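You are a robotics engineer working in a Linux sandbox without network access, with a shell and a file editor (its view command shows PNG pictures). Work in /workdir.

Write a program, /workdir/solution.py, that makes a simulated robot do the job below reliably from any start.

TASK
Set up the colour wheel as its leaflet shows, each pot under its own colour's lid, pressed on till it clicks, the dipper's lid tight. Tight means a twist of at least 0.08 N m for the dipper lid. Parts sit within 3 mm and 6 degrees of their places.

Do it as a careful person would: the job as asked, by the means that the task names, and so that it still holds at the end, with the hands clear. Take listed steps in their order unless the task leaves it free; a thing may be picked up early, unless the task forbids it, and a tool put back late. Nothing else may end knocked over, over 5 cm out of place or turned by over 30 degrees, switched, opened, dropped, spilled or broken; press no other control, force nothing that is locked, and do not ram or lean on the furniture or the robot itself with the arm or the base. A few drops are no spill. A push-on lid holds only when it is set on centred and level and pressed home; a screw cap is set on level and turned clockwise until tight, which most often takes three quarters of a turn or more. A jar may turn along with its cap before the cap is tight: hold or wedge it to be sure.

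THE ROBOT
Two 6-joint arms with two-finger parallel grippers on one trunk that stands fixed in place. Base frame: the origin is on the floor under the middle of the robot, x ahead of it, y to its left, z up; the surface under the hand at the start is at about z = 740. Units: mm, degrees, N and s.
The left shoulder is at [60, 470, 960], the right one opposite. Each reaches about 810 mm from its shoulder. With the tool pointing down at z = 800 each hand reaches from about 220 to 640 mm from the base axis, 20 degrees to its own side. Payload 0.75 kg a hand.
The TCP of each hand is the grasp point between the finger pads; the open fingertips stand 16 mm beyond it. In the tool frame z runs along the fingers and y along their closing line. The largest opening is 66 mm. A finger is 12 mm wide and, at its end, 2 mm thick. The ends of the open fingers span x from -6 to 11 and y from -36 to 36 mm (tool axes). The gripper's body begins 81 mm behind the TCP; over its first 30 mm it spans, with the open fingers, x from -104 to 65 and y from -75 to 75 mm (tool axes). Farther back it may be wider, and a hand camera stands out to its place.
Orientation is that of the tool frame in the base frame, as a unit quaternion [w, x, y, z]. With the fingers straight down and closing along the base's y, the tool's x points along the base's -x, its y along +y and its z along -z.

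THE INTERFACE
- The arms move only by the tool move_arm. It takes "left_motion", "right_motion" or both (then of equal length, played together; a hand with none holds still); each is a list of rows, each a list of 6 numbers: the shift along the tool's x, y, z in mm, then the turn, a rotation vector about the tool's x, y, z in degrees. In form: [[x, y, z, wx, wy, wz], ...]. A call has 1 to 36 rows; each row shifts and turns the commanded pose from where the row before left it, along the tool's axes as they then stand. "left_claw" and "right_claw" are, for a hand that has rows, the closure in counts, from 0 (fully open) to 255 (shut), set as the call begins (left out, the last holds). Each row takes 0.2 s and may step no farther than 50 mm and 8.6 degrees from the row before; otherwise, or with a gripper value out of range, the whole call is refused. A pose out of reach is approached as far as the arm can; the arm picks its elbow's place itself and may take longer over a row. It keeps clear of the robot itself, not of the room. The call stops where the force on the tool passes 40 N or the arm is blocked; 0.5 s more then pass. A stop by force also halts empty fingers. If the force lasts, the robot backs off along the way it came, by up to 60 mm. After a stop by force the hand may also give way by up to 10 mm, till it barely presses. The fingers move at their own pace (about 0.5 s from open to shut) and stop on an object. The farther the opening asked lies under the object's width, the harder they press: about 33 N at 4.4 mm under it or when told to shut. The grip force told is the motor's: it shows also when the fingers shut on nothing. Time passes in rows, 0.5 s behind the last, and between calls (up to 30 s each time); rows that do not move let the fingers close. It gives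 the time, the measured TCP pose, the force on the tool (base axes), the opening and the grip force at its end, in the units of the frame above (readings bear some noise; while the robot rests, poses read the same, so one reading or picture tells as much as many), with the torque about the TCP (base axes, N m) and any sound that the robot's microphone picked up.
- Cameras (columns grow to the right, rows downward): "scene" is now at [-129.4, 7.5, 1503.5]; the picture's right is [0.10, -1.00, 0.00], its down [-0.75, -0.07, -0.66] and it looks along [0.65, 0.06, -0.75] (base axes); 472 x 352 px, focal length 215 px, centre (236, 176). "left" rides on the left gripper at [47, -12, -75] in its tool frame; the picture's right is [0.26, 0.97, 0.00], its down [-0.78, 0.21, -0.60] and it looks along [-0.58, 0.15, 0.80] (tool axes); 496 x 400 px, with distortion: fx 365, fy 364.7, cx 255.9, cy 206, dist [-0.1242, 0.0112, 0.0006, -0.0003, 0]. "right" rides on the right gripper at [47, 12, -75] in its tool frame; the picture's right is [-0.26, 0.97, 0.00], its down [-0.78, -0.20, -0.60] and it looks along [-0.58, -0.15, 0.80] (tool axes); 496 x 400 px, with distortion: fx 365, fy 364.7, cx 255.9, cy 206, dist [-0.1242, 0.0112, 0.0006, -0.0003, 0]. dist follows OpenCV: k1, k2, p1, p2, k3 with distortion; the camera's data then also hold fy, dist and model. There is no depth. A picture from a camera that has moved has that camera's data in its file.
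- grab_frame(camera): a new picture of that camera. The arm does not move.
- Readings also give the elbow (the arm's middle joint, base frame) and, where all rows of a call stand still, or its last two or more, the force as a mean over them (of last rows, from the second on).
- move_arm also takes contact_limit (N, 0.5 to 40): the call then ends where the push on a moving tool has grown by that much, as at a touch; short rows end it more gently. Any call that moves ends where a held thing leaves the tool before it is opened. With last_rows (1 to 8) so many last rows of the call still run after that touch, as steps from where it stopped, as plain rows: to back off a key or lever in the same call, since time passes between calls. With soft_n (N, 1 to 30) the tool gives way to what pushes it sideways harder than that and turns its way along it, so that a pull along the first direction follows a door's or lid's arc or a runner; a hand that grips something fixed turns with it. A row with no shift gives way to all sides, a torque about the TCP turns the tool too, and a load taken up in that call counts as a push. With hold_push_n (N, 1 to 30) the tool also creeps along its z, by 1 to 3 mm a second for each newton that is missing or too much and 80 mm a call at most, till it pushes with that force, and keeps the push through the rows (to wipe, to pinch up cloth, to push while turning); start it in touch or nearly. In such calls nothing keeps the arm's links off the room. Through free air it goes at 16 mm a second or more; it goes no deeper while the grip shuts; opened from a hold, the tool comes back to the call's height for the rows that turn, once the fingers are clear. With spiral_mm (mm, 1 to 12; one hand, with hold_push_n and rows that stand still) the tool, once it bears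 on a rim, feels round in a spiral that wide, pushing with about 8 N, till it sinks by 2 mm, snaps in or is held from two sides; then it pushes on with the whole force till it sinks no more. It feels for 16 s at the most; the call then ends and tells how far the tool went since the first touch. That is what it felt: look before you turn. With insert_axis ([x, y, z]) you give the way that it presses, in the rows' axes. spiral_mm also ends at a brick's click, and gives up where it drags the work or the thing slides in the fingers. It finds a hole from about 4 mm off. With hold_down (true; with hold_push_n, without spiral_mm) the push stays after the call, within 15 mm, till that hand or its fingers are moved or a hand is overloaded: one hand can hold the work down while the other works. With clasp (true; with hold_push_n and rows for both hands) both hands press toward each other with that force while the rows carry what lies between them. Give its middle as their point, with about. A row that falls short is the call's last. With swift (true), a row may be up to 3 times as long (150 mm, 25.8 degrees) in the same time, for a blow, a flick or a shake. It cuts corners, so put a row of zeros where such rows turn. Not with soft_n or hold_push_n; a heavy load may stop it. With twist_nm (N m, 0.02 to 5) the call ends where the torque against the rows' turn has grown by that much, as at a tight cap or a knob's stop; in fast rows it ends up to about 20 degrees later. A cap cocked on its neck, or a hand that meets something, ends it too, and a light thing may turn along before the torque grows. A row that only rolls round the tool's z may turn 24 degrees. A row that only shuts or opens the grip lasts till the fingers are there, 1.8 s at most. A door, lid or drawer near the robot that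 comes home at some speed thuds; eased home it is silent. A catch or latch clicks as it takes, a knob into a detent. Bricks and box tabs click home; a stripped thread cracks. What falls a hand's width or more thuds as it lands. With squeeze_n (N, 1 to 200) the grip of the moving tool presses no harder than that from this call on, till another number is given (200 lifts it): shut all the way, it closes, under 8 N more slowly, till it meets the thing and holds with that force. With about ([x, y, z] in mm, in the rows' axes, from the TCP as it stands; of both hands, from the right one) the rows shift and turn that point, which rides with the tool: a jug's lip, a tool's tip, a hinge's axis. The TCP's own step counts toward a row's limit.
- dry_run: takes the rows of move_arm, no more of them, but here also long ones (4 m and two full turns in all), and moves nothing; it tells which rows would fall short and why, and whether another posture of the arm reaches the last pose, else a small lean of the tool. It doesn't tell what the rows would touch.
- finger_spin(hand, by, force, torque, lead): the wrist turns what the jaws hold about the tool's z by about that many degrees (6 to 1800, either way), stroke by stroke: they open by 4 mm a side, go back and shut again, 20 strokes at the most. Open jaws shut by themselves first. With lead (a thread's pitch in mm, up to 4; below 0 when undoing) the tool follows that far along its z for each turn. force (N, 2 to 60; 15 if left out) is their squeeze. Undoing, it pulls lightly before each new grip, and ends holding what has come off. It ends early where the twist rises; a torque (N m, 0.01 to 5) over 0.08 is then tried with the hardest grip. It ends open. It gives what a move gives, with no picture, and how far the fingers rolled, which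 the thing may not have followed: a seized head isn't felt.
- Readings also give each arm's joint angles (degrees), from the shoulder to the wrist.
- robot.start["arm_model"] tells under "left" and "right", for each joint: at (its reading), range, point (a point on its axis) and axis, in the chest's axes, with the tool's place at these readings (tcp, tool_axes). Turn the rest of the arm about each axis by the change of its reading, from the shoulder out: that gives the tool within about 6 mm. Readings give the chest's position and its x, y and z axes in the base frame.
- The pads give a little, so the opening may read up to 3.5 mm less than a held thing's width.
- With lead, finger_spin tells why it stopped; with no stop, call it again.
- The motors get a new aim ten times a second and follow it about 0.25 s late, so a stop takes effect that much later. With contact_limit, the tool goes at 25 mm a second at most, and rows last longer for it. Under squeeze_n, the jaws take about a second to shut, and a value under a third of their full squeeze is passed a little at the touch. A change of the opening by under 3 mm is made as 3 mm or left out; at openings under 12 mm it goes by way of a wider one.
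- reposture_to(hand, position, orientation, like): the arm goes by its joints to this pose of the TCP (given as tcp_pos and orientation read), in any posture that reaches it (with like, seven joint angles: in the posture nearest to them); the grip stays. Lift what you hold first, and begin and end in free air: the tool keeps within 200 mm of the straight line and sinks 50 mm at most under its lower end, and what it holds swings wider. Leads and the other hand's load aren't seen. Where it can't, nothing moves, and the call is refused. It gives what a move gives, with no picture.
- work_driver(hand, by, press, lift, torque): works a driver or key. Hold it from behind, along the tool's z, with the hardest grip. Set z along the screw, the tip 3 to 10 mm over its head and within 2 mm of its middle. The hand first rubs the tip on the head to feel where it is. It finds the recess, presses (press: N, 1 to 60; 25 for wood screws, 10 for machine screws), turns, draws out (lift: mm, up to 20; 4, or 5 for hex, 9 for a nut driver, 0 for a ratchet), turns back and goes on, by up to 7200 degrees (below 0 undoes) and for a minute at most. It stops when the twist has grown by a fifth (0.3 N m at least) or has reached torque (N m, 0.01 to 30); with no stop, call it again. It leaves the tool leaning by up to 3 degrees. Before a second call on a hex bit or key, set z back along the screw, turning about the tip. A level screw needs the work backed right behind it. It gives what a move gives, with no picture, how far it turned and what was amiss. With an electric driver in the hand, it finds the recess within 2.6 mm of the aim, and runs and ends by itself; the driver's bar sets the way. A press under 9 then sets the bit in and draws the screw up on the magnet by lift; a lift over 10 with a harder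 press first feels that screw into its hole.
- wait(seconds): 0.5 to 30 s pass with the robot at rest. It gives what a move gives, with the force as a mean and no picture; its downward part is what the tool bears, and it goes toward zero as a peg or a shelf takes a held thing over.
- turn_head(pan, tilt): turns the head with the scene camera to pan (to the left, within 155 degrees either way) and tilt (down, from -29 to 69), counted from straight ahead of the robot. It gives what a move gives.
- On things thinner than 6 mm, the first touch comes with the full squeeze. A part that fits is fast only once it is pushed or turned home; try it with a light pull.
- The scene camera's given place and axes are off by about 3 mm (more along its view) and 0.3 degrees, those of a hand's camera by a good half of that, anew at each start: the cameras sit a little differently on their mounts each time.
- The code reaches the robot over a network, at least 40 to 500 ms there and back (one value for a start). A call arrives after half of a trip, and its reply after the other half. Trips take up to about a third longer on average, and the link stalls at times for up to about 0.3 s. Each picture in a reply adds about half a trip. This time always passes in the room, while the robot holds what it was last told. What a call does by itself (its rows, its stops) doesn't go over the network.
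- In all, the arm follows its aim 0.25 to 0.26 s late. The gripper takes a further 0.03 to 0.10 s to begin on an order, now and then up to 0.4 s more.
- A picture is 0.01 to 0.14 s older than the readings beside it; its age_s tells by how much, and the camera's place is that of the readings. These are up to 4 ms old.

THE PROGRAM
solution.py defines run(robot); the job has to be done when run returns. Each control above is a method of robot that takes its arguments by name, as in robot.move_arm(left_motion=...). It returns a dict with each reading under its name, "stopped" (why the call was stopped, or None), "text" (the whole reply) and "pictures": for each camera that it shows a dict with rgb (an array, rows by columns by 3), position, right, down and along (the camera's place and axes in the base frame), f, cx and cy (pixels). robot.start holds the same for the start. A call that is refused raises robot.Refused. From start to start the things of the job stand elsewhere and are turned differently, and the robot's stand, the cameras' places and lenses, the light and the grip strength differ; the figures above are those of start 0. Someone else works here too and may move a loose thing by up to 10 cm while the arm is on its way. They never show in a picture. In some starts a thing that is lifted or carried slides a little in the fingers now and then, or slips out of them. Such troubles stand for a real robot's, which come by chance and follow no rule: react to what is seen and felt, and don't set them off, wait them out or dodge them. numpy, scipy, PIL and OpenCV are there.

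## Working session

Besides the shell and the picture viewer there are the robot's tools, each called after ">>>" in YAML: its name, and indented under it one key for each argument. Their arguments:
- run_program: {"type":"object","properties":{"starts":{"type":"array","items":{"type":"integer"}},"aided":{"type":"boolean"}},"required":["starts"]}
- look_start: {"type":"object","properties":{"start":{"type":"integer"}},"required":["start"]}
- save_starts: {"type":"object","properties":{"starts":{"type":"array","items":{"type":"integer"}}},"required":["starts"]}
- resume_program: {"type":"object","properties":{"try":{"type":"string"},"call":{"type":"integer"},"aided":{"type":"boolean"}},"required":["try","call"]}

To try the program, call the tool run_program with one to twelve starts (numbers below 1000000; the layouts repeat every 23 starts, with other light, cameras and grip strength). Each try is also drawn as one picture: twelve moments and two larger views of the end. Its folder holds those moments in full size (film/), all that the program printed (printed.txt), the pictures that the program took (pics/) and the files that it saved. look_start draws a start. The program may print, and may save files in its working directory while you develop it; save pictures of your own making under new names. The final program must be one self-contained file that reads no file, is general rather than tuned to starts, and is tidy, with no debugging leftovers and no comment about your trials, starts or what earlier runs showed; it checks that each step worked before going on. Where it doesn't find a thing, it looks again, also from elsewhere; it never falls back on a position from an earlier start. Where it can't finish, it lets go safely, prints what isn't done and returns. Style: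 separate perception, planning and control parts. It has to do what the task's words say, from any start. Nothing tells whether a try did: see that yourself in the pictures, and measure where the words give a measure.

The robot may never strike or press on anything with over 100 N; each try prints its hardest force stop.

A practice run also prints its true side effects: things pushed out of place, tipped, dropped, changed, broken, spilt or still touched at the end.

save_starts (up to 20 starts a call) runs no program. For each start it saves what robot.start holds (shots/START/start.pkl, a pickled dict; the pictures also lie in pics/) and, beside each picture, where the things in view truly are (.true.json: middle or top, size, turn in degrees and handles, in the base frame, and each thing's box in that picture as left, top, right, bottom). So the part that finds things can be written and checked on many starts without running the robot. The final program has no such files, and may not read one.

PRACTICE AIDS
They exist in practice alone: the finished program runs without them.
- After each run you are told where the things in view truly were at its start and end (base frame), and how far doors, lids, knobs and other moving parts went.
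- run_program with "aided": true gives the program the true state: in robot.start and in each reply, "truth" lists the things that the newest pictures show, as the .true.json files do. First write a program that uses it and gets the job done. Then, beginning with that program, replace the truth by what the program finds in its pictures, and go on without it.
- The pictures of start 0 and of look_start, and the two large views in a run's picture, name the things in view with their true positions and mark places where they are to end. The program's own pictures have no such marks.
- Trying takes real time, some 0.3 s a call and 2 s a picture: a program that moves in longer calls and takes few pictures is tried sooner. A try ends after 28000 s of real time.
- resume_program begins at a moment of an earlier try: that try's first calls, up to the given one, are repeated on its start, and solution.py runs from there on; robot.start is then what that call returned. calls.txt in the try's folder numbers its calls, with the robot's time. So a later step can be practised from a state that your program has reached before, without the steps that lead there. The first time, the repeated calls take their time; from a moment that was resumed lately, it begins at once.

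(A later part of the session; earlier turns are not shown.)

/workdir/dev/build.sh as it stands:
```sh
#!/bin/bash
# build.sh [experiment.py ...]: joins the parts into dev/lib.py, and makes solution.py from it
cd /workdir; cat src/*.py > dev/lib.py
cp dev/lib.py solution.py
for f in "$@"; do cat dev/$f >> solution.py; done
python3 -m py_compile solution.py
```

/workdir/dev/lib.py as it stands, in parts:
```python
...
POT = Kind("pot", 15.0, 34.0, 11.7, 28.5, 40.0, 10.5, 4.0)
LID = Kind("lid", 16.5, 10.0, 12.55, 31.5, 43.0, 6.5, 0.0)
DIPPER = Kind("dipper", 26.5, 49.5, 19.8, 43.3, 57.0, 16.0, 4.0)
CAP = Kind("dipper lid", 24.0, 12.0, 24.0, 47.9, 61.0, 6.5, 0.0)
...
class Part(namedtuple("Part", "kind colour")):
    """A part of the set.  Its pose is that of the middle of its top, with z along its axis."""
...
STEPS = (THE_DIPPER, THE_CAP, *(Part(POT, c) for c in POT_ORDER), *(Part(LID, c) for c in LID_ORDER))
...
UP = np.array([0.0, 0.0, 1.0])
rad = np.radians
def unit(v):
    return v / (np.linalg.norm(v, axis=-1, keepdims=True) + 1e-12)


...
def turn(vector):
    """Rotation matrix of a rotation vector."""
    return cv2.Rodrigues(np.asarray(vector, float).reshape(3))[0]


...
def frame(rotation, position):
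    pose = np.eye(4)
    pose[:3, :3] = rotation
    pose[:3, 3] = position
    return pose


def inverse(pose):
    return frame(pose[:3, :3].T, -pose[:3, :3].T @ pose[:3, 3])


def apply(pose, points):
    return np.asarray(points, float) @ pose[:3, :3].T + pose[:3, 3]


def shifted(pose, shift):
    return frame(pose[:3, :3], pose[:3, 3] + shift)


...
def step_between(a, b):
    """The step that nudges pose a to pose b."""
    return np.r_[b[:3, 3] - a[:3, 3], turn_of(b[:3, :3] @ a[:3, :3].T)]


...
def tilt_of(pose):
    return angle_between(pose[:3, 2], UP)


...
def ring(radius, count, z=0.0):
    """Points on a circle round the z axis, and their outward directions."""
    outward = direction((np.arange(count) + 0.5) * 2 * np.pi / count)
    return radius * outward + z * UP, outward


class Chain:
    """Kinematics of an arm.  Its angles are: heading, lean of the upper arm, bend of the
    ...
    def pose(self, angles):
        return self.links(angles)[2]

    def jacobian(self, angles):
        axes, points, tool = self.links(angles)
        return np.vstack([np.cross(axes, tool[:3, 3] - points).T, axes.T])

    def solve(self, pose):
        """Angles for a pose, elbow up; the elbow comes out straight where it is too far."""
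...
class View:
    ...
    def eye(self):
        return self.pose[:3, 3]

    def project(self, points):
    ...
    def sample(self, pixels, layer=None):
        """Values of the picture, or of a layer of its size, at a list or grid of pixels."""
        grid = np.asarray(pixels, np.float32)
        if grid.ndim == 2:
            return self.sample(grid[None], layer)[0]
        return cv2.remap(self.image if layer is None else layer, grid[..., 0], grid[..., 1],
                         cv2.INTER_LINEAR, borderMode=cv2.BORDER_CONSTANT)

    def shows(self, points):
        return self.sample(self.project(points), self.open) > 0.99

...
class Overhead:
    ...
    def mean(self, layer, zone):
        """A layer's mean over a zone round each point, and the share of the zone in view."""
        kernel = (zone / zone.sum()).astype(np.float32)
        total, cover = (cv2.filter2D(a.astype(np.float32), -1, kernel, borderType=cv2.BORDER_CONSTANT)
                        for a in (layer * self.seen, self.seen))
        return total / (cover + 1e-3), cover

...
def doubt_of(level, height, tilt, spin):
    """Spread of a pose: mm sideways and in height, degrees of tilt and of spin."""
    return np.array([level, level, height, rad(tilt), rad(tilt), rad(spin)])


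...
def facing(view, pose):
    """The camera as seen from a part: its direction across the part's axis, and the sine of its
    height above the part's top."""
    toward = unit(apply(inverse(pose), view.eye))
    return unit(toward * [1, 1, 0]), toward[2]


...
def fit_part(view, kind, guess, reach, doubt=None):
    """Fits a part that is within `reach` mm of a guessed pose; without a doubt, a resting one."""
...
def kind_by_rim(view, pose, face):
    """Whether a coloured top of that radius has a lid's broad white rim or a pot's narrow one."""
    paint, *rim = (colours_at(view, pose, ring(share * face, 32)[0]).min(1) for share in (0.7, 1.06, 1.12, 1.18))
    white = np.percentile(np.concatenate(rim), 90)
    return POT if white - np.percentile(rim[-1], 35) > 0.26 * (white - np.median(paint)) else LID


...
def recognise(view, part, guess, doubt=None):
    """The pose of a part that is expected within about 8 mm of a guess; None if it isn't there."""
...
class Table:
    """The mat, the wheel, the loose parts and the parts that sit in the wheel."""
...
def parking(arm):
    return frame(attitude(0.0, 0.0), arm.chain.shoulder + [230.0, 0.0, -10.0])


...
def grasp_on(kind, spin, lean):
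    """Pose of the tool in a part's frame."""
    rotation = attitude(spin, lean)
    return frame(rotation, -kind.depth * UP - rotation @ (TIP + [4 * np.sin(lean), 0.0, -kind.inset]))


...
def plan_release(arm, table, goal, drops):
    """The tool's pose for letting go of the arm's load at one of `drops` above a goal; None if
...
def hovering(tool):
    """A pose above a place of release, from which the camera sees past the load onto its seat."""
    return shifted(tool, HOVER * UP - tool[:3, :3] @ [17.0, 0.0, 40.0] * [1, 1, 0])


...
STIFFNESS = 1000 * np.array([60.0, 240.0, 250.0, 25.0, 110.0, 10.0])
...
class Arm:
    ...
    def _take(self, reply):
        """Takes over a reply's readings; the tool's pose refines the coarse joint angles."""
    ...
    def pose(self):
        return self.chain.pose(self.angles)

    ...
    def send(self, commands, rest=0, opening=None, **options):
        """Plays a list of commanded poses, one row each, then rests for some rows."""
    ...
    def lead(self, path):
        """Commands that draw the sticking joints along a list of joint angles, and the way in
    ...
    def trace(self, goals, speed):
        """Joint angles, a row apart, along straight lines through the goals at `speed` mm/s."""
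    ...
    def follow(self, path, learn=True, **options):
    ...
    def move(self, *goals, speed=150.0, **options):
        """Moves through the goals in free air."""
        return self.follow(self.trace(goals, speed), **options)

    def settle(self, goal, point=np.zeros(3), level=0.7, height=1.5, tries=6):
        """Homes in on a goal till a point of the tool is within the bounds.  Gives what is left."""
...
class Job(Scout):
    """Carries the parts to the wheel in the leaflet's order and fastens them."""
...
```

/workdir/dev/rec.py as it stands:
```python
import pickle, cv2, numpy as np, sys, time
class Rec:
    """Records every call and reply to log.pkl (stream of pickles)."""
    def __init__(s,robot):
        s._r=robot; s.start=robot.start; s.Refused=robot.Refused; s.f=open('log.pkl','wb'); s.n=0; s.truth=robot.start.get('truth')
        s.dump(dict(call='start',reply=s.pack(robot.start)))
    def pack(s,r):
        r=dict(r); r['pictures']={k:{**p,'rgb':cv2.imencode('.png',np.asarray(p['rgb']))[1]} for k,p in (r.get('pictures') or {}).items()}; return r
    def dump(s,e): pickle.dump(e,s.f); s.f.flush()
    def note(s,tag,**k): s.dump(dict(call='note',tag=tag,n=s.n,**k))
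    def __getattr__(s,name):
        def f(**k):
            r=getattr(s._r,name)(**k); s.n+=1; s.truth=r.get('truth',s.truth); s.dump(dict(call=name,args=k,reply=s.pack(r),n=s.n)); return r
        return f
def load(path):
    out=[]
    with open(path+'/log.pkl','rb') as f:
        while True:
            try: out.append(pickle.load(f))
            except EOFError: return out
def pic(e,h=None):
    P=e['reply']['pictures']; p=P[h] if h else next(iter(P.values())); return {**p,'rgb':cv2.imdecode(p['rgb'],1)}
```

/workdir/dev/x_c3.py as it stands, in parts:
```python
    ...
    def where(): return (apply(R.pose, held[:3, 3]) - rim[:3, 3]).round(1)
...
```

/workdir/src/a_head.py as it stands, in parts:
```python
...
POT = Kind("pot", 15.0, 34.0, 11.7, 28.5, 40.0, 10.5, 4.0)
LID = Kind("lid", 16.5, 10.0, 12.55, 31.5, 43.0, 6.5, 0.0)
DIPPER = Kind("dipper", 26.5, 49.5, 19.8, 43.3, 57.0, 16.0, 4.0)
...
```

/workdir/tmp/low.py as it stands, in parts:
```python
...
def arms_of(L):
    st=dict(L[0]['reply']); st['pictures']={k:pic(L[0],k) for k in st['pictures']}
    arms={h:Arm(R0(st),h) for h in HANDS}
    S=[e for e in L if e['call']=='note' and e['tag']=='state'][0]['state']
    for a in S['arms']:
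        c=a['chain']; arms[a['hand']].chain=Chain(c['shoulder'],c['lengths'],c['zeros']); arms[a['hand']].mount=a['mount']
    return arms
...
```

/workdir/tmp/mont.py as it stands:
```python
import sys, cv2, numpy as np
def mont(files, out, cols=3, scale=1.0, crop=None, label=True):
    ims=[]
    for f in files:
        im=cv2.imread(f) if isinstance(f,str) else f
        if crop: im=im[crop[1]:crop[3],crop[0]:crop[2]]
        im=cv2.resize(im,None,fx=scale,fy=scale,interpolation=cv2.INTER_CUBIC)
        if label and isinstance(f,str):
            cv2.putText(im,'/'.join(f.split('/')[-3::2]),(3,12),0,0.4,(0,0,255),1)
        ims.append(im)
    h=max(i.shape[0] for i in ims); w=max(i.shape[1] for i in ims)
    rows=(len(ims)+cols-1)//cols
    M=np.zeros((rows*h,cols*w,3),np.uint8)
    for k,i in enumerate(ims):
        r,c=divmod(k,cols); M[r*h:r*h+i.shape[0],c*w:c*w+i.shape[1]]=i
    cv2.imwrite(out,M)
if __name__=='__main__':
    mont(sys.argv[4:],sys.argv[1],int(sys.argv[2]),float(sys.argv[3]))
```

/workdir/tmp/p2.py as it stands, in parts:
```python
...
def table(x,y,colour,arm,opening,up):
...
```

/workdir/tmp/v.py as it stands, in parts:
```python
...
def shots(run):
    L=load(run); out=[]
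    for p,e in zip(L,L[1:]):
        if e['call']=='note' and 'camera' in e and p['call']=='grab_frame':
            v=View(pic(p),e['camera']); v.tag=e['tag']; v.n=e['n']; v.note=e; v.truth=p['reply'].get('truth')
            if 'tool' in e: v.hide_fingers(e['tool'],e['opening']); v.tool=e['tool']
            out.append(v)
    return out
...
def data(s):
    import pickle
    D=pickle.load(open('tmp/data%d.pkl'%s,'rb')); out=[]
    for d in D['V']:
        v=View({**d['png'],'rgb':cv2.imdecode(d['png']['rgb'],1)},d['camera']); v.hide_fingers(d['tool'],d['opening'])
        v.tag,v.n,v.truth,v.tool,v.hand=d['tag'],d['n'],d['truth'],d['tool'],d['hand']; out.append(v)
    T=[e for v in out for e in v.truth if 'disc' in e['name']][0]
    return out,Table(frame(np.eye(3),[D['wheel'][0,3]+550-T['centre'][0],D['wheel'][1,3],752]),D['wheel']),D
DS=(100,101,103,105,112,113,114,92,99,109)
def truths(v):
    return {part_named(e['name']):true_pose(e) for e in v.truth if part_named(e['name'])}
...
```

```bash
cd /workdir; cat runs/019_start10/id.txt
```

```text
j 4  0.30 dq [-0.01  0.16 -0.02 -0.03 -0.   -0.  ] later [-0.01  0.03  0.02  0.01  0.02 -0.  ] c-q -1.54
j 4  0.30 dq [-0.03 -0.01  0.07  0.08  0.38 -0.  ] later [-0.03  0.02  0.03 -0.01  0.01 -0.01] c-q -1.63
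j 4  0.15 dq [-0.01  0.01  0.01 -0.   -0.   -0.  ] later [-0.01 -0.01  0.11 -0.03  0.02 -0.  ] c-q -1.50
j 4  0.15 dq [-0.01  0.02  0.91  0.02  0.09  0.01] later [-0.01  0.01 -0.04 -0.    0.   -0.  ] c-q -1.44
j 4 -0.15 dq [-0.03 -0.04 -0.28  0.03  0.21 -0.01] later [-0.01  0.08 -0.2  -0.    0.11 -0.  ] c-q -1.92
j 4 -0.15 dq [ 0.01 -0.02  0.01 -0.03 -0.18  0.  ] later [-0.01  0.03 -0.02 -0.02 -0.45 -0.02] c-q -1.44
j 4 -0.15 dq [ 0.    0.1  -0.28 -0.    0.43  0.02] later [-0.01  0.01 -0.02 -0.   -0.02 -0.  ] c-q -1.99
j 4 -0.15 dq [-0.01  0.07  0.41 -0.04 -0.88 -0.01] later [ 0.   -0.04  0.11 -0.02 -0.   -0.  ] c-q -1.26
j 4 -0.60 dq [-0.    0.01  0.    0.   -0.    0.  ] later [ 0.   -0.01 -0.   -0.    0.   -0.  ] c-q -1.86
j 4  0.60 dq [ 0.03 -0.    0.01 -0.01  0.59  0.03] later [-0.03  0.01  0.01  0.   -0.29 -0.01] c-q -1.57
j 0  0.30 dq [-0.01  0.03 -0.06  0.01  0.06 -0.07] later [ 0.02 -0.01  0.02 -0.01 -0.06 -0.05] c-q 0.37
j 0  0.30 dq [ 0.11  0.03 -0.07  0.03 -0.09  0.04] later [ 0.05 -0.03  0.07 -0.   -0.02  0.02] c-q 0.50
j 0  0.30 dq [ 0.25  0.01  0.6   0.01 -0.4  -0.04] later [ 0.02 -0.01 -0.01 -0.02  0.11  0.01] c-q 0.53
j 0  0.10 dq [ 0.11 -0.02 -0.3  -0.    0.43  0.  ] later [ 0.08  0.03 -0.12 -0.    0.13 -0.03] c-q 0.44
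j 0  0.10 dq [ 0.    0.03 -0.07 -0.    0.    0.04] later [ 0.02 -0.01 -0.02  0.   -0.01  0.01] c-q 0.52
j 0 -0.30 dq [-0.01  0.02 -0.07 -0.    0.03 -0.  ] later [-0.   -0.   -0.01  0.02 -0.12 -0.  ] c-q 0.23
j 0 -0.30 dq [-0.01 -0.04  0.05 -0.    0.02 -0.  ] later [-0.01 -0.02 -0.05 -0.02 -0.   -0.  ] c-q -0.05
j 0 -0.20 dq [-0.04  0.05 -0.1  -0.02 -0.12 -0.01] later [-0.04 -0.    0.    0.01  0.   -0.02] c-q -0.17
j 0 -0.10 dq [-0.03  0.01  0.    0.01 -0.01  0.03] later [-0.01  0.    0.01 -0.    0.01 -0.  ] c-q -0.23
j 0 -0.10 dq [-0.2  -0.02  0.    0.    0.01 -0.02] later [-0.04 -0.    0.    0.01  0.   -0.02] c-q -0.09
j 0  0.80 dq [ 0.17  0.06  0.7  -0.01 -0.74  0.01] later [ 0.1  -0.01  0.01 -0.03  0.05 -0.  ] c-q 0.45
j 1  0.50 dq [-0.   -0.06 -0.25  0.05  0.74  0.02] later [ 0.01  0.02 -0.08 -0.01  0.02 -0.05] c-q -0.64
j 1  0.50 dq [ 0.03  0.18  0.22 -0.02 -0.26  0.01] later [ 0.03  0.06 -0.08 -0.01  0.08  0.01] c-q -0.37
j 1  0.30 dq [-0.03  0.04  0.6   0.02 -0.85 -0.01] later [ 0.01  0.    0.08  0.   -0.04  0.  ] c-q -0.12
j 1  0.15 dq [ 0.    0.74 -1.16  0.    1.5   0.02] later [ 0.01  0.05 -0.15  0.    0.08  0.  ] c-q -0.76
j 1  0.15 dq [ 0.04  0.04 -0.07 -0.03 -0.36  0.01] later [ 0.02  0.03  0.01 -0.06 -0.01  0.02] c-q -0.68
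j 1  0.50 dq [-0.02  0.34  0.18  0.1  -0.27 -0.02] later [ 0.02  0.12 -0.01  0.    0.17  0.02] c-q -0.63
j 1 -0.50 dq [ 0.01  0.14 -0.38 -0.11 -0.    0.06] later [ 0.02  0.    0.01 -0.02  0.    0.09] c-q -1.28
j 1 -0.50 dq [ 0.02 -0.04 -0.02 -0.03  0.49  0.01] later [ 0.01 -0.01 -0.13  0.06  0.08 -0.06] c-q -1.73
j 1 -0.50 dq [ 0.02 -0.01  0.41  0.21 -0.8  -0.09] later [ 0.02 -0.05  0.03 -0.11  0.02 -0.02] c-q -2.17
j 1 -0.30 dq [-0.02 -0.09 -0.19 -0.01  0.59 -0.01] later [ 0.03 -0.04 -0.02 -0.1  -0.29  0.02] c-q -2.34
j 1 -0.30 dq [-0.01 -0.07 -0.1   0.04  0.48 -0.  ] later [ 0.01 -0.02 -0.11 -0.01  0.08  0.  ] c-q -2.55
j 1  2.00 dq [-0.    0.08  0.   -0.03 -0.37  0.  ] later [ 0.02  0.04  0.01  0.01 -0.03 -0.05] c-q -0.67
j 1  0.60 dq [ 0.01  0.55  0.01 -0.04 -0.05  0.06] later [ 0.01  0.03 -0.01  0.02  0.07  0.  ] c-q -0.65
```

```bash
cd /workdir && cat > tmp/hy4.py <<'E'
from low import *
def aims(run,h):
    L=load('runs/'+run); a=arms_of(L)[h]; cmd=a.command; out=[]
    for e in L:
        if e['call']!='move_arm' or h+'_motion' not in e['args']: continue
        for r in e['args'][h+'_motion']: cmd=cmd@frame(turn(rad(r[3:])),r[:3])
        a._take(e['reply']); r=e['reply']
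        tau=a.read_chain.jacobian(a.angles).T@np.r_[r[h+'_force'],1000*np.array(r[h+'_moment'])]
        out.append(dict(n=e['n'],cmd=cmd,c=a.read_chain.solve(cmd),q=a.angles,tau=tau/1000,rows=len(e['args'][h+'_motion']),stop=r['stopped']))
        if r['stopped']: cmd=a.read_chain.pose(a.angles)
    return a,out
if __name__=='__main__':
    a,S=aims(sys.argv[1],sys.argv[2])
    for e in S:
        if int(sys.argv[3])<=e['n']<=int(sys.argv[4]):
            true=e['q']-e['tau']*1000/STIFFNESS
            s=step_between(e['cmd'],a.read_chain.pose(true))
            print(e['n'],e['rows'],'c-q',np.degrees(e['c']-e['q']).round(2),'-tau',(-e['tau']).round(2),'aim-cmd',s[:3].round(1),np.degrees(s[3:]).round(1))
E
python3 tmp/hy4.py 017_start10 right 466 478; python3 tmp/hy4.py 017_start6 right 533 539;  python3 tmp/hy4.py 017_start6 right 552 556
```

```text
466 4 c-q [ 0.75  0.87  0.18 -0.6  -1.38  1.09] -tau [ 0.04 -0.25 -1.27  0.1  -0.57 -0.02] aim-cmd [4.5 0.6 8.1] [ 0.9 -0.1  0.1]
467 6 c-q [ 0.45 -0.73 -0.06 -1.03 -0.57  1.96] -tau [-0.32 -1.43 -0.94  0.01 -0.07  0.02] aim-cmd [ 1.1 -2.3 -1.7] [0.2 0.7 0.5]
468 11 c-q [ 0.52 -0.12  0.76 -0.63 -0.97  0.86] -tau [ 0.22 -2.19 -2.96  0.06 -2.25  0.06] aim-cmd [ 5.3  3.9 13.9] [ 1.9 -1.   0.1]
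469 3 c-q [-0.08 -0.66  2.95 -0.58 -1.82  0.42] -tau [ 0.01  1.66  1.01  0.03  0.24 -0.  ] aim-cmd [-0.7  3.6  3. ] [0.2 0.6 0.4]
471 6 c-q [ 0.44 -0.09  1.79 -0.23 -0.94  0.39] -tau [-0.03  0.4   0.29  0.05  0.08  0.01] aim-cmd [ 5.7 -0.2  7.4] [ 0.6 -0.2 -0.2]
472 1 c-q [-0.23 -0.84  1.21 -0.67 -0.97  0.83] -tau [-0.22 -0.82 -0.88 -0.04 -0.52  0.06] aim-cmd [0.1 2.9 0.7] [0.3 0.3 0.3]
473 1 c-q [-0.14 -1.65  1.85 -0.61 -1.85  0.81] -tau [-0.06 -1.86 -1.54 -0.04 -0.72 -0.  ] aim-cmd [-0.7  2.9 -1.5] [-0.2  0.5  0.7]
474 1 c-q [ 0.49 -0.14  1.51 -0.48 -1.18  0.55] -tau [ 0.36 -0.39 -0.94  0.08 -0.81  0.01] aim-cmd [3.1 3.8 9.2] [ 1.  -0.3  0.2]
475 1 c-q [ 0.17 -0.86  1.72 -0.61 -1.59  0.72] -tau [ 0.42 -1.68 -2.45  0.07 -1.79  0.01] aim-cmd [0.9 8.  8.2] [ 1.2 -0.4  0.7]
476 1 c-q [-0.22 -0.11  1.59 -0.54 -0.94  0.71] -tau [-0.46  0.3   0.07 -0.12 -0.07  0.04] aim-cmd [3.6 1.2 6.7] [ 0.4 -0.3  0.2]
477 1 c-q [ 0.17 -0.92  1.89 -0.5  -1.59  0.57] -tau [ 0.37 -1.42 -2.31  0.09 -1.78 -0.01] aim-cmd [1.6 7.7 7.7] [ 1.2 -0.4  0.6]
478 4 c-q [-0.24  0.44  2.87 -0.31 -2.4   0.37] -tau [ 0.07  8.99  4.34  0.06  0.02 -0.03] aim-cmd [ -6.6  -0.1 -10. ] [-1.4  1.8  0.7]
533 9 c-q [ 0.55  0.32  0.75 -0.38 -0.25  0.84] -tau [ 0.35  0.86  0.43  0.14 -0.04  0.05] aim-cmd [2.9 2.1 4. ] [ 0.7 -0.1 -0. ]
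534 1 c-q [ 0.61 -1.15  0.21 -0.31 -0.06  0.59] -tau [ 0.38 -0.39  0.45  0.15  0.41  0.01] aim-cmd [-2.1 -1.9 -8.7] [-0.3  1.3 -0.1]
535 1 c-q [ 0.65 -1.05  0.18 -0.47 -0.12  0.56] -tau [ 0.33 -0.56  0.38  0.09  0.39 -0.02] aim-cmd [-1.6 -2.4 -7.6] [-0.3  1.2 -0. ]
536 1 c-q [ 0.52  0.4   0.2  -0.47  0.33  0.59] -tau [ 0.16  0.21 -0.54 -0.   -0.4  -0.05] aim-cmd [5.1 1.1 4.8] [ 0.9 -0.8  0.3]
537 1 c-q [-0.18 -1.23  0.28 -0.31  0.07  0.56] -tau [-0.42 -1.05 -0.48 -0.1   0.06  0.04] aim-cmd [ 1.1 -1.3 -6.6] [-0.3  0.5  0.1]
538 1 c-q [ 0.48 -1.17  0.24 -0.24 -0.24  0.62] -tau [-0.34 -0.85 -0.23 -0.03  0.1   0.08] aim-cmd [ 2.5 -6.2 -7.1] [-0.5  0.9 -0.7]
539 3 c-q [-0.19  0.88  1.04 -0.21 -0.28  0.68] -tau [ 0.21  3.08  1.57  0.11 -0.05  0.06] aim-cmd [0.5 6.  4.4] [ 0.6 -0.3  0.5]
552 17 c-q [-0.17  0.56  0.73 -0.23 -0.34  0.33] -tau [-0.24  1.33  0.7  -0.14 -0.04 -0.06] aim-cmd [3.  1.2 4.7] [ 0.2 -0.5  0.7]
553 1 c-q [ 0.18  0.67  0.18 -0.3   0.46  0.58] -tau [ 0.28  0.69  0.18  0.1  -0.05  0.02] aim-cmd [2.2 3.9 5.4] [ 0.9 -0.8  0.2]
554 1 c-q [ 0.19  0.53  0.24 -0.18 -0.42  0.61] -tau [-0.17 -0.25 -0.97  0.06 -0.56  0.08] aim-cmd [4.6 0.5 7.3] [ 0.7 -0.6 -0.3]
555 1 c-q [ 0.58 -0.97  0.23 -0.41 -0.29  0.58] -tau [-0.1  -0.52  0.68 -0.06  0.6   0.  ] aim-cmd [-0.1 -6.1 -7.2] [-0.6  1.2 -0.2]
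556 3 c-q [ 0.03  1.07  0.74 -0.38 -0.42  0.41] -tau [ 0.05  3.62  1.45 -0.12 -0.32 -0.07] aim-cmd [1.6 1.8 3.6] [ 0.2 -0.3  0.8]
```

```bash
cd /workdir && cat > dev/resume.py <<'E'

import sys
sys.path.insert(0, '/workdir/dev')
from rec import load, pic
def rebuild(robot, run, call):
    """The job as it was at a call of an earlier try (table as at the last snapshot before it)."""
    L = [e for e in load('/workdir/runs/' + run) if e.get('n', 0) <= call]
    st = dict(L[0]['reply']); st['pictures'] = {k: pic(L[0], k) for k in st['pictures']}
    class Proxy:
        start = st
        def __getattr__(s, name): return getattr(robot, name)
    job = Job(Proxy())
    S = [e for e in L if e['call'] == 'note' and e['tag'] == 'state'][-1]['state']
    for a, saved in zip(job.arms, S['arms']):
        for e in L:
            if e['call'] == 'move_arm' and a.hand + '_motion' in e['args']:
                for r in e['args'][a.hand + '_motion']: a.command = a.command @ frame(turn(rad(r[3:])), r[:3])
                a._take(e['reply'])
                if e['reply']['stopped']: a.command = a.read_chain.pose(a.angles)
        c = saved['chain']; a.chain = Chain(c['shoulder'], c['lengths'], c['zeros'])
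        a.mount, a.bias, a.play, a.heard = saved['mount'], saved['bias'], saved['play'], ''
    job.table = Table(S['mat'], S['wheel'])
    job.table.loose = {STEPS[k]: v for k, v in S['loose'].items()}
    job.table.seated = {STEPS[k]: v for k, v in S['seated'].items()}
    job.done = [STEPS[k] for k in S['done']]
    job.out = {a for a in job.arms if np.linalg.norm(a.pose[:3, 3] - parking(a)[:3, 3]) > 40}
    return job
E
cat > dev/x_r3.py <<'E'

np.set_printoptions(precision=2, suppress=True, linewidth=200)
def run(robot):
    job=rebuild(robot,'017_start10',469); a=job.arms[1]; t=job.table; part=Part(POT,'teal'); t.loose.pop(part,None)
    out=open('id.txt','w')
    def jog(change,kick=1.0):
        way=np.where(change!=0,np.sign(change),a.way)
        aims=a.read_chain.solve(a.command)+change+(way-a.way)*a.play*kick; a.way=way
        a.send([a.read_chain.pose(aims)])
    for lean in (16,27):
      for colour in ('teal','yellow','red','purple','green','orange'):
        a.load,a.held=part,inverse(grasp_on(POT,0,rad(lean)))
        seat=t.seat(Part(POT,colour)); t2=Table(t.mat,t.wheel)
        tool=plan_release(a,t2,shifted(seat,55*UP),(0.0,))
        if tool is None: continue
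        point=apply(a.held,-34*UP); rdir=unit((tool[:3,3]-a.chain.shoulder)*[1,1,0]); tdir=np.cross(UP,rdir)
        txt='%s %d bend %.0f'%(colour,lean,np.degrees(a.chain.solve(tool)[2]))
        for mode in 'ABAB':
            a.move(hovering(tool),speed=110.0); n=0
            if mode=='A':
                above=shifted(tool,2.5*UP); a.move(shifted(tool,26*UP),above,speed=60.0); a.settle(above,point)
                a.move(shifted(tool,-3*UP),speed=20.0,learn=False); e=apply(a.pose,point)-apply(tool,point)
            else:
                down=np.eye(6)[1]; lev=a.levers(a.chain.solve(tool),point)[:,1]; lev=lev/-lev[2]
                above=shifted(tool,-5*lev); path=a.trace([shifted(tool,26*UP),above],60.0); a.way=a.lead(path)[1]; a.follow(path)
                for n in range(6):
                    levers=a.levers(a.angles,point); change=np.zeros(6)
                    change[[0,1,4]]=np.linalg.solve(levers[:,[0,1,4]],apply(tool,point)-apply(a.pose,point))
                    size=np.abs(change)*np.linalg.norm(levers,axis=0)
                    if np.hypot(size[0],size[4])<0.6 or n==5: break
                    jog(np.where(size>0.35,change,0)*(1-down))
                h=apply(a.pose,point)[2]-apply(tool,point)[2]
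                jog(down*(change[1]+3/abs(levers[2,1])))
                e=apply(a.pose,point)-apply(tool,point); z=e[2]; e=e+lev*z; e[2]=z
                txt+=' [n%d h%.1f]'%(n,h)
            txt+=' %s r%5.1f t%5.1f z%5.1f |'%(mode,e@rdir,e@tdir,e[2])
        print(txt,file=out)
E
dev/build.sh resume.py x_r3.py
```

```text
(no output)
```

>>> resume_program:
  try: "017_start10"
  call: 469

```text
start 10: the program ran to its end; ended at 1182 s after 285 calls; force stops 0; side effects: wheel pot teal is still touched; wheel pot teal does not stay where it was left; picture: runs/020_start10/film.png
truly, at the start (base frame, mm): colour wheel disc middle [510.0, -90.0, 760.0], turned -90.0 degrees; yellow paint pot middle [487.0, 179.0, 769.0], turned -108.0 degrees; orange paint pot middle [565.0, 104.0, 769.0], turned -30.0 degrees; red paint pot middle [492.0, 282.0, 769.0], turned 132.0 degrees; pink paint pot middle [623.0, 69.0, 769.0], turned 74.0 degrees; purple paint pot middle [420.0, 96.0, 769.0], turned -167.0 degrees; blue paint pot middle [367.0, 213.0, 757.0], turned 99.0 degrees; teal paint pot middle [352.0, -202.0, 757.0], turned -14.0 degrees; green paint pot middle [428.0, 271.0, 769.0], turned -38.0 degrees; water dipper middle [633.0, 136.0, 777.0], turned 100.0 degrees; yellow pot lid middle [423.0, -462.0, 757.0], turned -152.0 degrees; orange pot lid middle [289.0, -320.0, 745.0], turned -141.0 degrees; red pot lid middle [667.0, -201.0, 757.0], turned -30.0 degrees; pink pot lid middle [351.0, -305.0, 745.0], turned 5.0 degrees; purple pot lid middle [623.0, -314.0, 757.0], turned -159.0 degrees; blue pot lid middle [449.0, -288.0, 757.0], turned -19.0 degrees
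truly, at the end (base frame, mm): colour wheel disc middle [510.0, -90.0, 760.0], turned -90.0 degrees; yellow paint pot middle [578.0, -90.0, 774.0], turned -180.0 degrees; orange paint pot middle [558.0, -137.0, 774.0], turned -121.0 degrees; red paint pot middle [511.0, -157.0, 774.0], turned 101.0 degrees; pink paint pot middle [462.0, -138.0, 774.0], turned 4.0 degrees; purple paint pot middle [420.0, 96.0, 769.0], turned -167.0 degrees; blue paint pot middle [367.0, 213.0, 757.0], turned 99.0 degrees; teal paint pot middle [564.0, -134.0, 828.0], turned -62.0 degrees; green paint pot middle [558.0, -41.0, 774.0], turned -109.0 degrees; water dipper middle [510.0, -89.0, 782.0], turned 31.0 degrees; yellow pot lid middle [423.0, -462.0, 757.0], turned -152.0 degrees; orange pot lid middle [289.0, -320.0, 745.0], turned -141.0 degrees; red pot lid middle [667.0, -201.0, 757.0], turned -29.0 degrees; pink pot lid middle [351.0, -305.0, 745.0], turned 5.0 degrees; purple pot lid middle [623.0, -314.0, 757.0], turned -159.0 degrees; blue pot lid middle [449.0, -288.0, 757.0], turned -19.0 degrees
```

```bash
cd /workdir && cat $(ls -d runs/0*_start10 | tail -1)/id.txt
```

```text
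teal 16 bend 30 A r  0.8 t  0.2 z -3.6 | [n5 h2.6] B r  2.2 t  0.0 z  0.1 | A r -0.9 t  0.1 z -3.1 | [n5 h-2.2] B r -1.9 t -1.7 z -2.5 |
yellow 16 bend 25 A r  1.5 t  0.6 z -3.2 | [n5 h-1.7] B r  0.1 t -0.8 z -1.9 | A r  0.8 t  0.4 z -0.7 | [n4 h-4.4] B r -2.0 t -0.3 z  1.5 |
red 16 bend 69 A r -1.3 t  0.9 z -4.6 | [n0 h5.0] B r -0.8 t -0.2 z -4.1 | A r  1.6 t -0.6 z -2.2 | [n1 h3.4] B r -1.7 t -0.6 z -1.9 |
purple 16 bend 72 A r  0.5 t -0.2 z -2.9 | [n5 h3.0] B r  2.6 t -0.1 z -1.6 | A r  0.2 t  0.2 z -3.5 | [n3 h2.1] B r -1.8 t -0.5 z -2.2 |
orange 16 bend 50 A r  1.4 t -0.1 z -3.8 | [n2 h2.9] B r  0.5 t -1.5 z -0.4 | A r  0.1 t -0.1 z -3.9 | [n0 h2.7] B r  0.4 t  0.1 z -2.9 |
teal 27 bend 51 A r  0.7 t  0.7 z -2.5 | [n5 h-0.6] B r  1.9 t -0.0 z  0.4 | A r  2.2 t -0.5 z -1.9 | [n5 h-0.4] B r -2.8 t  0.9 z -1.3 |
yellow 27 bend 48 A r  0.2 t -0.6 z -3.8 | [n5 h2.2] B r -0.3 t -0.5 z -2.1 | A r  2.0 t -0.5 z -2.5 | [n5 h-0.7] B r -0.2 t -1.3 z -0.2 |
red 27 bend 81 A r -0.3 t -0.0 z -3.0 | [n2 h2.6] B r  0.6 t  0.9 z -1.3 | A r  1.6 t -1.1 z -2.8 | [n4 h2.1] B r -0.3 t -0.2 z -1.0 |
purple 27 bend 84 A r  1.5 t  1.5 z -0.8 | [n5 h2.1] B r -0.8 t  0.5 z -0.5 | A r  0.3 t -0.4 z -3.2 | [n4 h3.1] B r  0.8 t  0.0 z -0.3 |
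green 27 bend 41 A r  1.8 t  1.6 z -1.6 | [n5 h-1.3] B r -0.2 t  1.1 z -1.2 | A r  0.6 t -0.1 z -1.7 | [n1 h-0.2] B r -1.5 t  0.8 z -0.6 |
orange 27 bend 65 A r -0.9 t  1.2 z -4.3 | [n4 h2.7] B r -1.3 t  1.1 z -2.7 | A r  0.4 t  0.5 z -4.1 | [n5 h2.1] B r  3.3 t -0.8 z  1.2 |
```

```bash
cd /workdir && sed -n '/install pink lid/,/install red lid/p' runs/017_start6/trace.txt | grep -v "wheel\|check_seat" | cut -c1-210 | sed 's/\[3. *3. *[0-9.]* *0.1* *0.1* *0. *\]//' | head -48; cat > tmp/h2.py <<'E'
from v import *
R={}
for run in ('runs/017_start2','runs/017_start6','runs/017_start10'):
    V=shots(run)
    for v in V:
        if v.tag not in ('pick',): continue
        T=truths(v)
        for part,pose in T.items():
            if part.kind not in (POT,LID) or tilt_of(pose)>0.05: continue
            d=np.linalg.norm(pose[:3,3]-v.eye)
            if d>170: continue
            if v.shows(apply(pose,ring(15,12)[0])).mean()<0.9: continue
            a=recognise(v,part,pose,doubt_of(3,0.01,0.01,0.01))
            if a is None or (pose[2,3]>785 and part.kind is LID): continue
            b=fit_part(v,part.kind,a,1.0,doubt_of(3,5,0.01,0.01))
            d2=np.linalg.norm(b.pose[:3,3]-v.eye); d1=np.linalg.norm(a[:3,3]-v.eye)
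            R.setdefault((part.kind.name,run[-2:]),[]).append((part.colour[:3],round(part.kind.face*d1/d2,2)))
for k,r in R.items(): print(k,np.mean([x[1] for x in r]).round(2),' '.join('%s %.2f'%x for x in r))
E
python3 tmp/h2.py
```

```text
 521  > install pink lid
 521   > carry pink lid
 523    < recognise pink lid [ 458.5 -282.   762. ]<0.0@-45 = [ 459.7 -281.9  762. ]<0.0@-44 ([460.0, -282.0, 757.0], 0, -34.0)
 523    < locate pink lid = None
 523    plan pink lid [ 459.7 -281.9  762. ]<0.0@-44 Move(0.0 R lean 8 goal None)
 526    < recognise pink lid [ 459.7 -281.9  762. ]<0.0@-44 = [ 459.  -282.3  762.2]<0.0@-138 ([460.0, -282.0, 757.0], 0, -34.0)
 528    < settle R [ 460.3 -281.6  772.6]<172.0@30 [ 3.2  0.  16.5] = [-0.3  0.3 -0.8]
 529    < pick R pink lid [ 1.2  0.7 10.4]<172.0@30 = True
 529    > seat R
 532     < recognise pink lid [ 470.6 -180.   835.6]<0.6@52  = [ 470.2 -180.2  836.2]<0.4@-173 ([472.0, -180.0, 830.0], 0, -23.0)
 532     < hover R [ 464.  -186.4  806.2]<172.1@44 = 
 532     < recognise pink pot [ 462.8 -187.6  791. ]<0.5@-108  = [ 462.1 -187.4  791.1]<0.6@-120 ([463.0, -187.0, 774.0], 0, -33.0)
 538     < settle R [ 464.  -186.6  814.9]<173.0@35 [ 4.6 -0.  21.2] = [ 0.2 -0.2  0.1]
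 539     < lower R [ 464.  -186.6  806. ]<173.0@35 8.90 = 6.34
 548     < wiggle R [ 464.  -186.6  806. ]<173.0@35 = 3.86
 551     < recognise pink lid [ 471.4 -181.8  837.3]<0.2@-73  = [ 468.9 -182.8  839.7]<1.6@17 ([473.0, -181.0, 832.0], 9, -29.0)
 551     < hover R [ 464.  -186.6  806. ]<173.0@35 = 
 551     < recognise pink pot [ 461.4 -187.6  791.6]<0.6@-125  = [ 461.2 -187.5  791.6]<0.5@-131 ([463.0, -187.0, 774.0], 0, -34.0)
 555     < settle R [ 463.8 -184.   813.2]<171.4@63 [ 7.2  0.4 18.5] = [-0.3 -0.6 -0.5]
 556     < lower R [ 463.8 -184.   804.3]<171.4@63 8.90 = 5.14
 565     < wiggle R [ 463.8 -184.   804.3]<171.4@63 = 4.08
 568     < recognise pink lid [ 465.4 -177.3  837. ]<0.2@-162  = None ([468.0, -175.0, 830.0], 24, 0.0)
 568     < hover R [ 463.8 -184.   804.3]<171.4@63 = 
 568     < recognise pink pot [ 461.7 -187.3  790.4]<0.5@-125  = [ 461.9 -187.5  790.6]<0.7@-131 ([463.0, -187.0, 774.0], 0, -34.0)
 570     < settle R [ 464.6 -184.   812. ]<171.4@63 [ 7.2  0.4 18.5] = [-0.4 -0.   0. ]
 571     < lower R [ 464.6 -184.   803.1]<171.4@63 8.90 = 4.94
 580     < wiggle R [ 464.6 -184.   803.1]<171.4@63 = 4.72
 583     < recognise pink lid [ 466.  -178.   835.6]<0.1@7  = None ([469.0, -176.0, 829.0], 26, -1.0)
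 583     < hover R [ 464.6 -184.   803.1]<171.4@63 = 
 583     < recognise pink pot [ 462.2 -187.5  790.5]<0.8@-129  = [ 462.2 -187.4  790.6]<0.9@-134 ([464.0, -187.0, 774.0], 0, -33.0)
 587     < settle R [ 464.9 -183.9  811.9]<171.3@63 [ 7.2  0.4 18.5] = [-0.4 -0.5 -0.1]
 588     < lower R [ 464.9 -183.9  803. ]<171.3@63 8.90 = 5.63
 597     < wiggle R [ 464.9 -183.9  803. ]<171.3@63 = 5.16
 597    < seat = False
 597    > set_down R None
 601     < recognise pink lid [350.8  27.4 791.3]<0.5@85  = None ([353.0, 27.0, 782.0], 26, 0.0)
 601     < hover R [346.5  22.9 759.8]<171.4@63 = 
 608     < settle R [346.5  22.9 767.8]<171.4@63 [ 7.2  0.4 18.5] = [-0.1  0.7 -0.1]
 609     < lower R [346.5  22.9 759.8]<171.4@63 8.00 = 3.26
 611     < let_go R lid = None
 611    < set_down = None
 611   < carry = None
 611   > carry pink lid
 615    < recognise pink lid [345.6  21.  750. ]<0.0@0 = [350.6  18.5 750. ]<0.0@111 ([352.0, 19.0, 745.0], 0, 3.0)
 615    < locate pink lid = None
 615    plan pink lid [350.6  18.5 750. ]<0.0@111 Move(0.0 R lean 16 goal None)
 620    < recognise pink lid [350.6  18.5 750. ]<0.0@111 = [350.4  18.8 750.3]<0.1@-129 ([352.0, 19.0, 745.0], 0, 3.0)
 622    < settle R [350.2  18.4 760.9]<163.9@60 [ 3.2  0.  16.5] = [ 1.  -0.3 -0.9]
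('lid', 't2') 12.52 pur 12.41 blu 12.69 pur 12.47 pin 12.68 red 12.47 ora 12.40 yel 12.42 yel 12.61
('pot', 't2') 11.67 pin 11.81 red 11.62 ora 11.72 yel 11.69 gre 11.66 tea 11.64 pur 11.64 blu 11.63 pur 11.65
('pot', 't6') 11.74 pin 11.84 red 11.68 ora 11.72 yel 11.78 yel 11.73 gre 11.69 tea 11.75 blu 11.77 pur 11.73
('lid', 't6') 12.64 blu 12.61 pur 12.65 pin 12.65 pin 12.69 red 12.70 ora 12.59 yel 12.57
('pot', '10') 11.73 pin 11.67 pin 11.73 pin 11.79 red 11.65 red 11.77 ora 11.68 ora 11.78 yel 11.72 yel 11.78 gre 11.69 gre 11.75 tea 11.74 blu 11.66 pur 11.80
('lid', '10') 12.64 blu 12.65 pur 12.77 pin 12.61 ora 12.54 yel 12.64
```

```bash
cd /workdir && cat > tmp/rel.py <<'E'
from low import *
f=lambda t: np.array([float(x) for x in t.split()])
R={}
for run in sys.argv[1:]:
    L=load('runs/'+run); arms=arms_of(L); byn={e['n']:e for e in L if e['call']=='move_arm'}; foot=None
    for l in open('runs/%s/trace.txt'%run):
        s=l[5:].strip()
        if s.startswith('> install'): name=s[10:]
        if s.startswith('< settle'): prev=s
        if s.startswith('< lower'): wig=False
        if s.startswith('< wiggle'): wig=True
        if s.startswith('< let_go'):
            n=int(l[:5]); a=arms['left' if s.split()[2]=='L' else 'right']; point=f(re.findall(r'\[([^\]]*)\]',prev)[1])
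            k=max(m for m in byn if m<=n and any('claw' in x for x in byn[m]['args']))
            a._take(byn[k-1]['reply']); foot=apply(a.pose,point); p0=a.pose; a._take(byn[k]['reply']); jump=a.pose[:3,3]-p0[:3,3]
        if s.startswith('< set_down'): foot=None
        if s.startswith('< recognise') and foot is not None:
            g=s.split(' = ')[1]
            if g[0]=='[':
                seen=f(re.findall(r'\[([^\]]*)\]',g)[0]); rdir=unit((foot-a.chain.shoulder)*[1,1,0]); tdir=np.cross(UP,rdir); e=seen-foot
                kind=[k for k in (CAP,DIPPER,POT,LID) if k.name in name][0]
                R.setdefault((kind.name,wig),[]).append([e@rdir,e@tdir,seen[2]-inverse(np.eye(4))[0,3],foot[2]+kind.height,jump@rdir,jump[2]])
            foot=None
for k,r in sorted(R.items()): print(k,len(r),'r,t,seen z,believed z,jump r,jump z: mean',np.mean(r,0),'sd',np.std(r,0))
E
python3 tmp/rel.py 017_start2 017_start6 017_start10
cat > tmp/h7.py <<'E'
from v import *
V=shots('runs/017_start6')
mont([v.image[...,::-1].astype(np.uint8)[:260,120:400] for v in V if v.n in (532,551,568,583)],'tmp/h7.png',4,1.3)
E
python3 tmp/h7.py
```

```text
('dipper', False) 2 r,t,seen z,believed z,jump r,jump z: mean [ -0.1   -0.23 805.45 806.96   0.37  -0.46] sd [0.16 0.12 0.05 0.73 0.55 0.09]
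('dipper', True) 1 r,t,seen z,believed z,jump r,jump z: mean [ -1.79   0.44 806.1  811.39   0.87  -0.01] sd [0. 0. 0. 0. 0. 0.]
('dipper lid', False) 2 r,t,seen z,believed z,jump r,jump z: mean [ -0.24   0.32 815.1  815.4   -1.07  -3.12] sd [0.45 0.4  0.2  0.11 0.45 0.23]
('dipper lid', True) 1 r,t,seen z,believed z,jump r,jump z: mean [ -1.46   0.2  814.9  815.83   0.22   0.81] sd [0. 0. 0. 0. 0. 0.]
('lid', False) 17 r,t,seen z,believed z,jump r,jump z: mean [ -1.09  -0.06 796.88 797.01  -0.48  -2.58] sd [1.21 0.34 0.43 0.44 0.93 1.39]
('lid', True) 7 r,t,seen z,believed z,jump r,jump z: mean [ -2.46   0.18 797.   797.36  -1.74  -2.66] sd [1.41 0.52 0.33 0.42 0.92 1.45]
('pot', False) 13 r,t,seen z,believed z,jump r,jump z: mean [ -0.34   0.07 791.19 792.82  -0.45  -2.54] sd [0.59 0.28 0.33 2.2  1.07 2.36]
('pot', True) 11 r,t,seen z,believed z,jump r,jump z: mean [ -0.96  -0.12 791.49 792.89  -0.22  -0.54] sd [1.39 0.33 0.31 1.29 0.75 1.22]
```

View /workdir/tmp/h7.png

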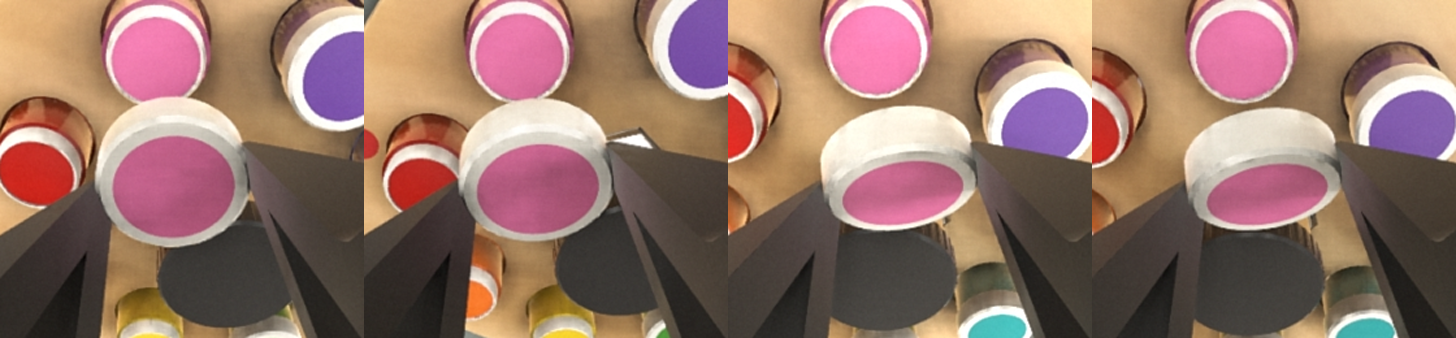

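```bash
cd /workdir && sed -i 's/Kind("lid", 16.5, 10.0, 12.55,/Kind("lid", 16.5, 10.0, 12.6,/; s/^LID_LAID, LID_HOME = .*/LID_LAID, LID_HOME = 5.4, 3.7/' src/a_head.py && dev/build.sh hook.py && cat > tmp/k1.py <<'E'
from v import *
import pickle
rows=[]
sets=[(str(s),data(s)[0]) for s in DS]+[(r,shots('runs/017_start'+r)) for r in ('1','2','3','5','6','10')]
SH=np.arange(0.7,1.62,0.02)
for name,V in sets:
    for v in V:
        if v.tag not in ('survey','look_down') or not v.truth: continue
        for part,pose in truths(v).items():
            if part.kind not in (POT,LID) or tilt_of(pose)>1 or pose[2,3]>788: continue
            if v.shows(apply(pose,ring(19,12)[0])).mean()<0.95: continue
            a=recognise(v,part,pose)
            if a is None: continue
            near,rise=facing(v,a)
            if rise<0.5: continue
            P=np.array([v.sample(v.project(apply(a,ring(s*part.kind.face,32)[0]))) for s in SH])
            rows.append(dict(name=name,n=v.n,part=str(part),pot=part.kind is POT,P=P,side=ring(1,32)[1]@near,old=kind_by_rim(v,a,part.kind.face) is POT,d=np.linalg.norm(a[:3,3]-v.eye)))
pickle.dump(rows,open('tmp/rim.pkl','wb')); print(len(rows))
E
python3 tmp/k1.py; cat > tmp/k2.py <<'E'
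import pickle,numpy as np
rows=pickle.load(open('tmp/rim.pkl','rb')); SH=np.arange(0.7,1.62,0.02); at=lambda s:int(round((s-0.7)/0.02))
pot=np.array([r['pot'] for r in rows]); print('old errors',sum(r['old']!=r['pot'] for r in rows),len(rows))
def feat(r,a,b,c,d,side):
    w=r['P'].min(2)[:,r['side']<side]
    x=np.median(w[at(a)]-w[at(b)]); y=np.median(w[at(c)]-w[at(d)]); return (x-y)/(abs(x)+abs(y)+5)
for args in ((1.06,1.22,1.22,1.38,2),(1.06,1.22,1.22,1.38,0.3),(1.08,1.2,1.24,1.38,0.3),(1.08,1.22,1.24,1.40,0.3),(1.08,1.22,1.22,1.36,0.3),(1.08,1.22,1.22,1.36,0.7),(1.1,1.2,1.2,1.36,0.3)):
    f=np.array([feat(r,*args) for r in rows]); print(args,'pot low',np.sort(f[pot])[:6].round(2),'lid high',np.sort(f[~pot])[-6:].round(2))
E
python3 tmp/k2.py
```

```text
865
old errors 0 865
(1.06, 1.22, 1.22, 1.38, 2) pot low [-0.8  -0.78 -0.76 -0.75 -0.75 -0.65] lid high [-0.63 -0.6  -0.55 -0.55 -0.52 -0.46]
(1.06, 1.22, 1.22, 1.38, 0.3) pot low [-0.8  -0.73 -0.73 -0.52 -0.4  -0.32] lid high [-0.43 -0.43 -0.42 -0.41 -0.4  -0.35]
(1.08, 1.2, 1.24, 1.38, 0.3) pot low [-0.74 -0.69 -0.64 -0.57 -0.28 -0.26] lid high [-0.44 -0.43 -0.42 -0.41 -0.39 -0.34]
(1.08, 1.22, 1.24, 1.4, 0.3) pot low [-0.71 -0.67 -0.65 -0.22 -0.15 -0.11] lid high [-0.29 -0.26 -0.26 -0.23 -0.23 -0.21]
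(1.08, 1.22, 1.22, 1.36, 0.3) pot low [-0.72 -0.66 -0.65 -0.28 -0.27 -0.17] lid high [-0.34 -0.34 -0.31 -0.31 -0.3  -0.26]
(1.08, 1.22, 1.22, 1.36, 0.7) pot low [-0.7  -0.69 -0.67 -0.37 -0.25 -0.21] lid high [-0.4  -0.34 -0.34 -0.32 -0.3  -0.29]
(1.1, 1.2, 1.2, 1.36, 0.3) pot low [-0.7  -0.64 -0.61 -0.4  -0.38 -0.32] lid high [-0.51 -0.51 -0.51 -0.51 -0.46 -0.44]
```

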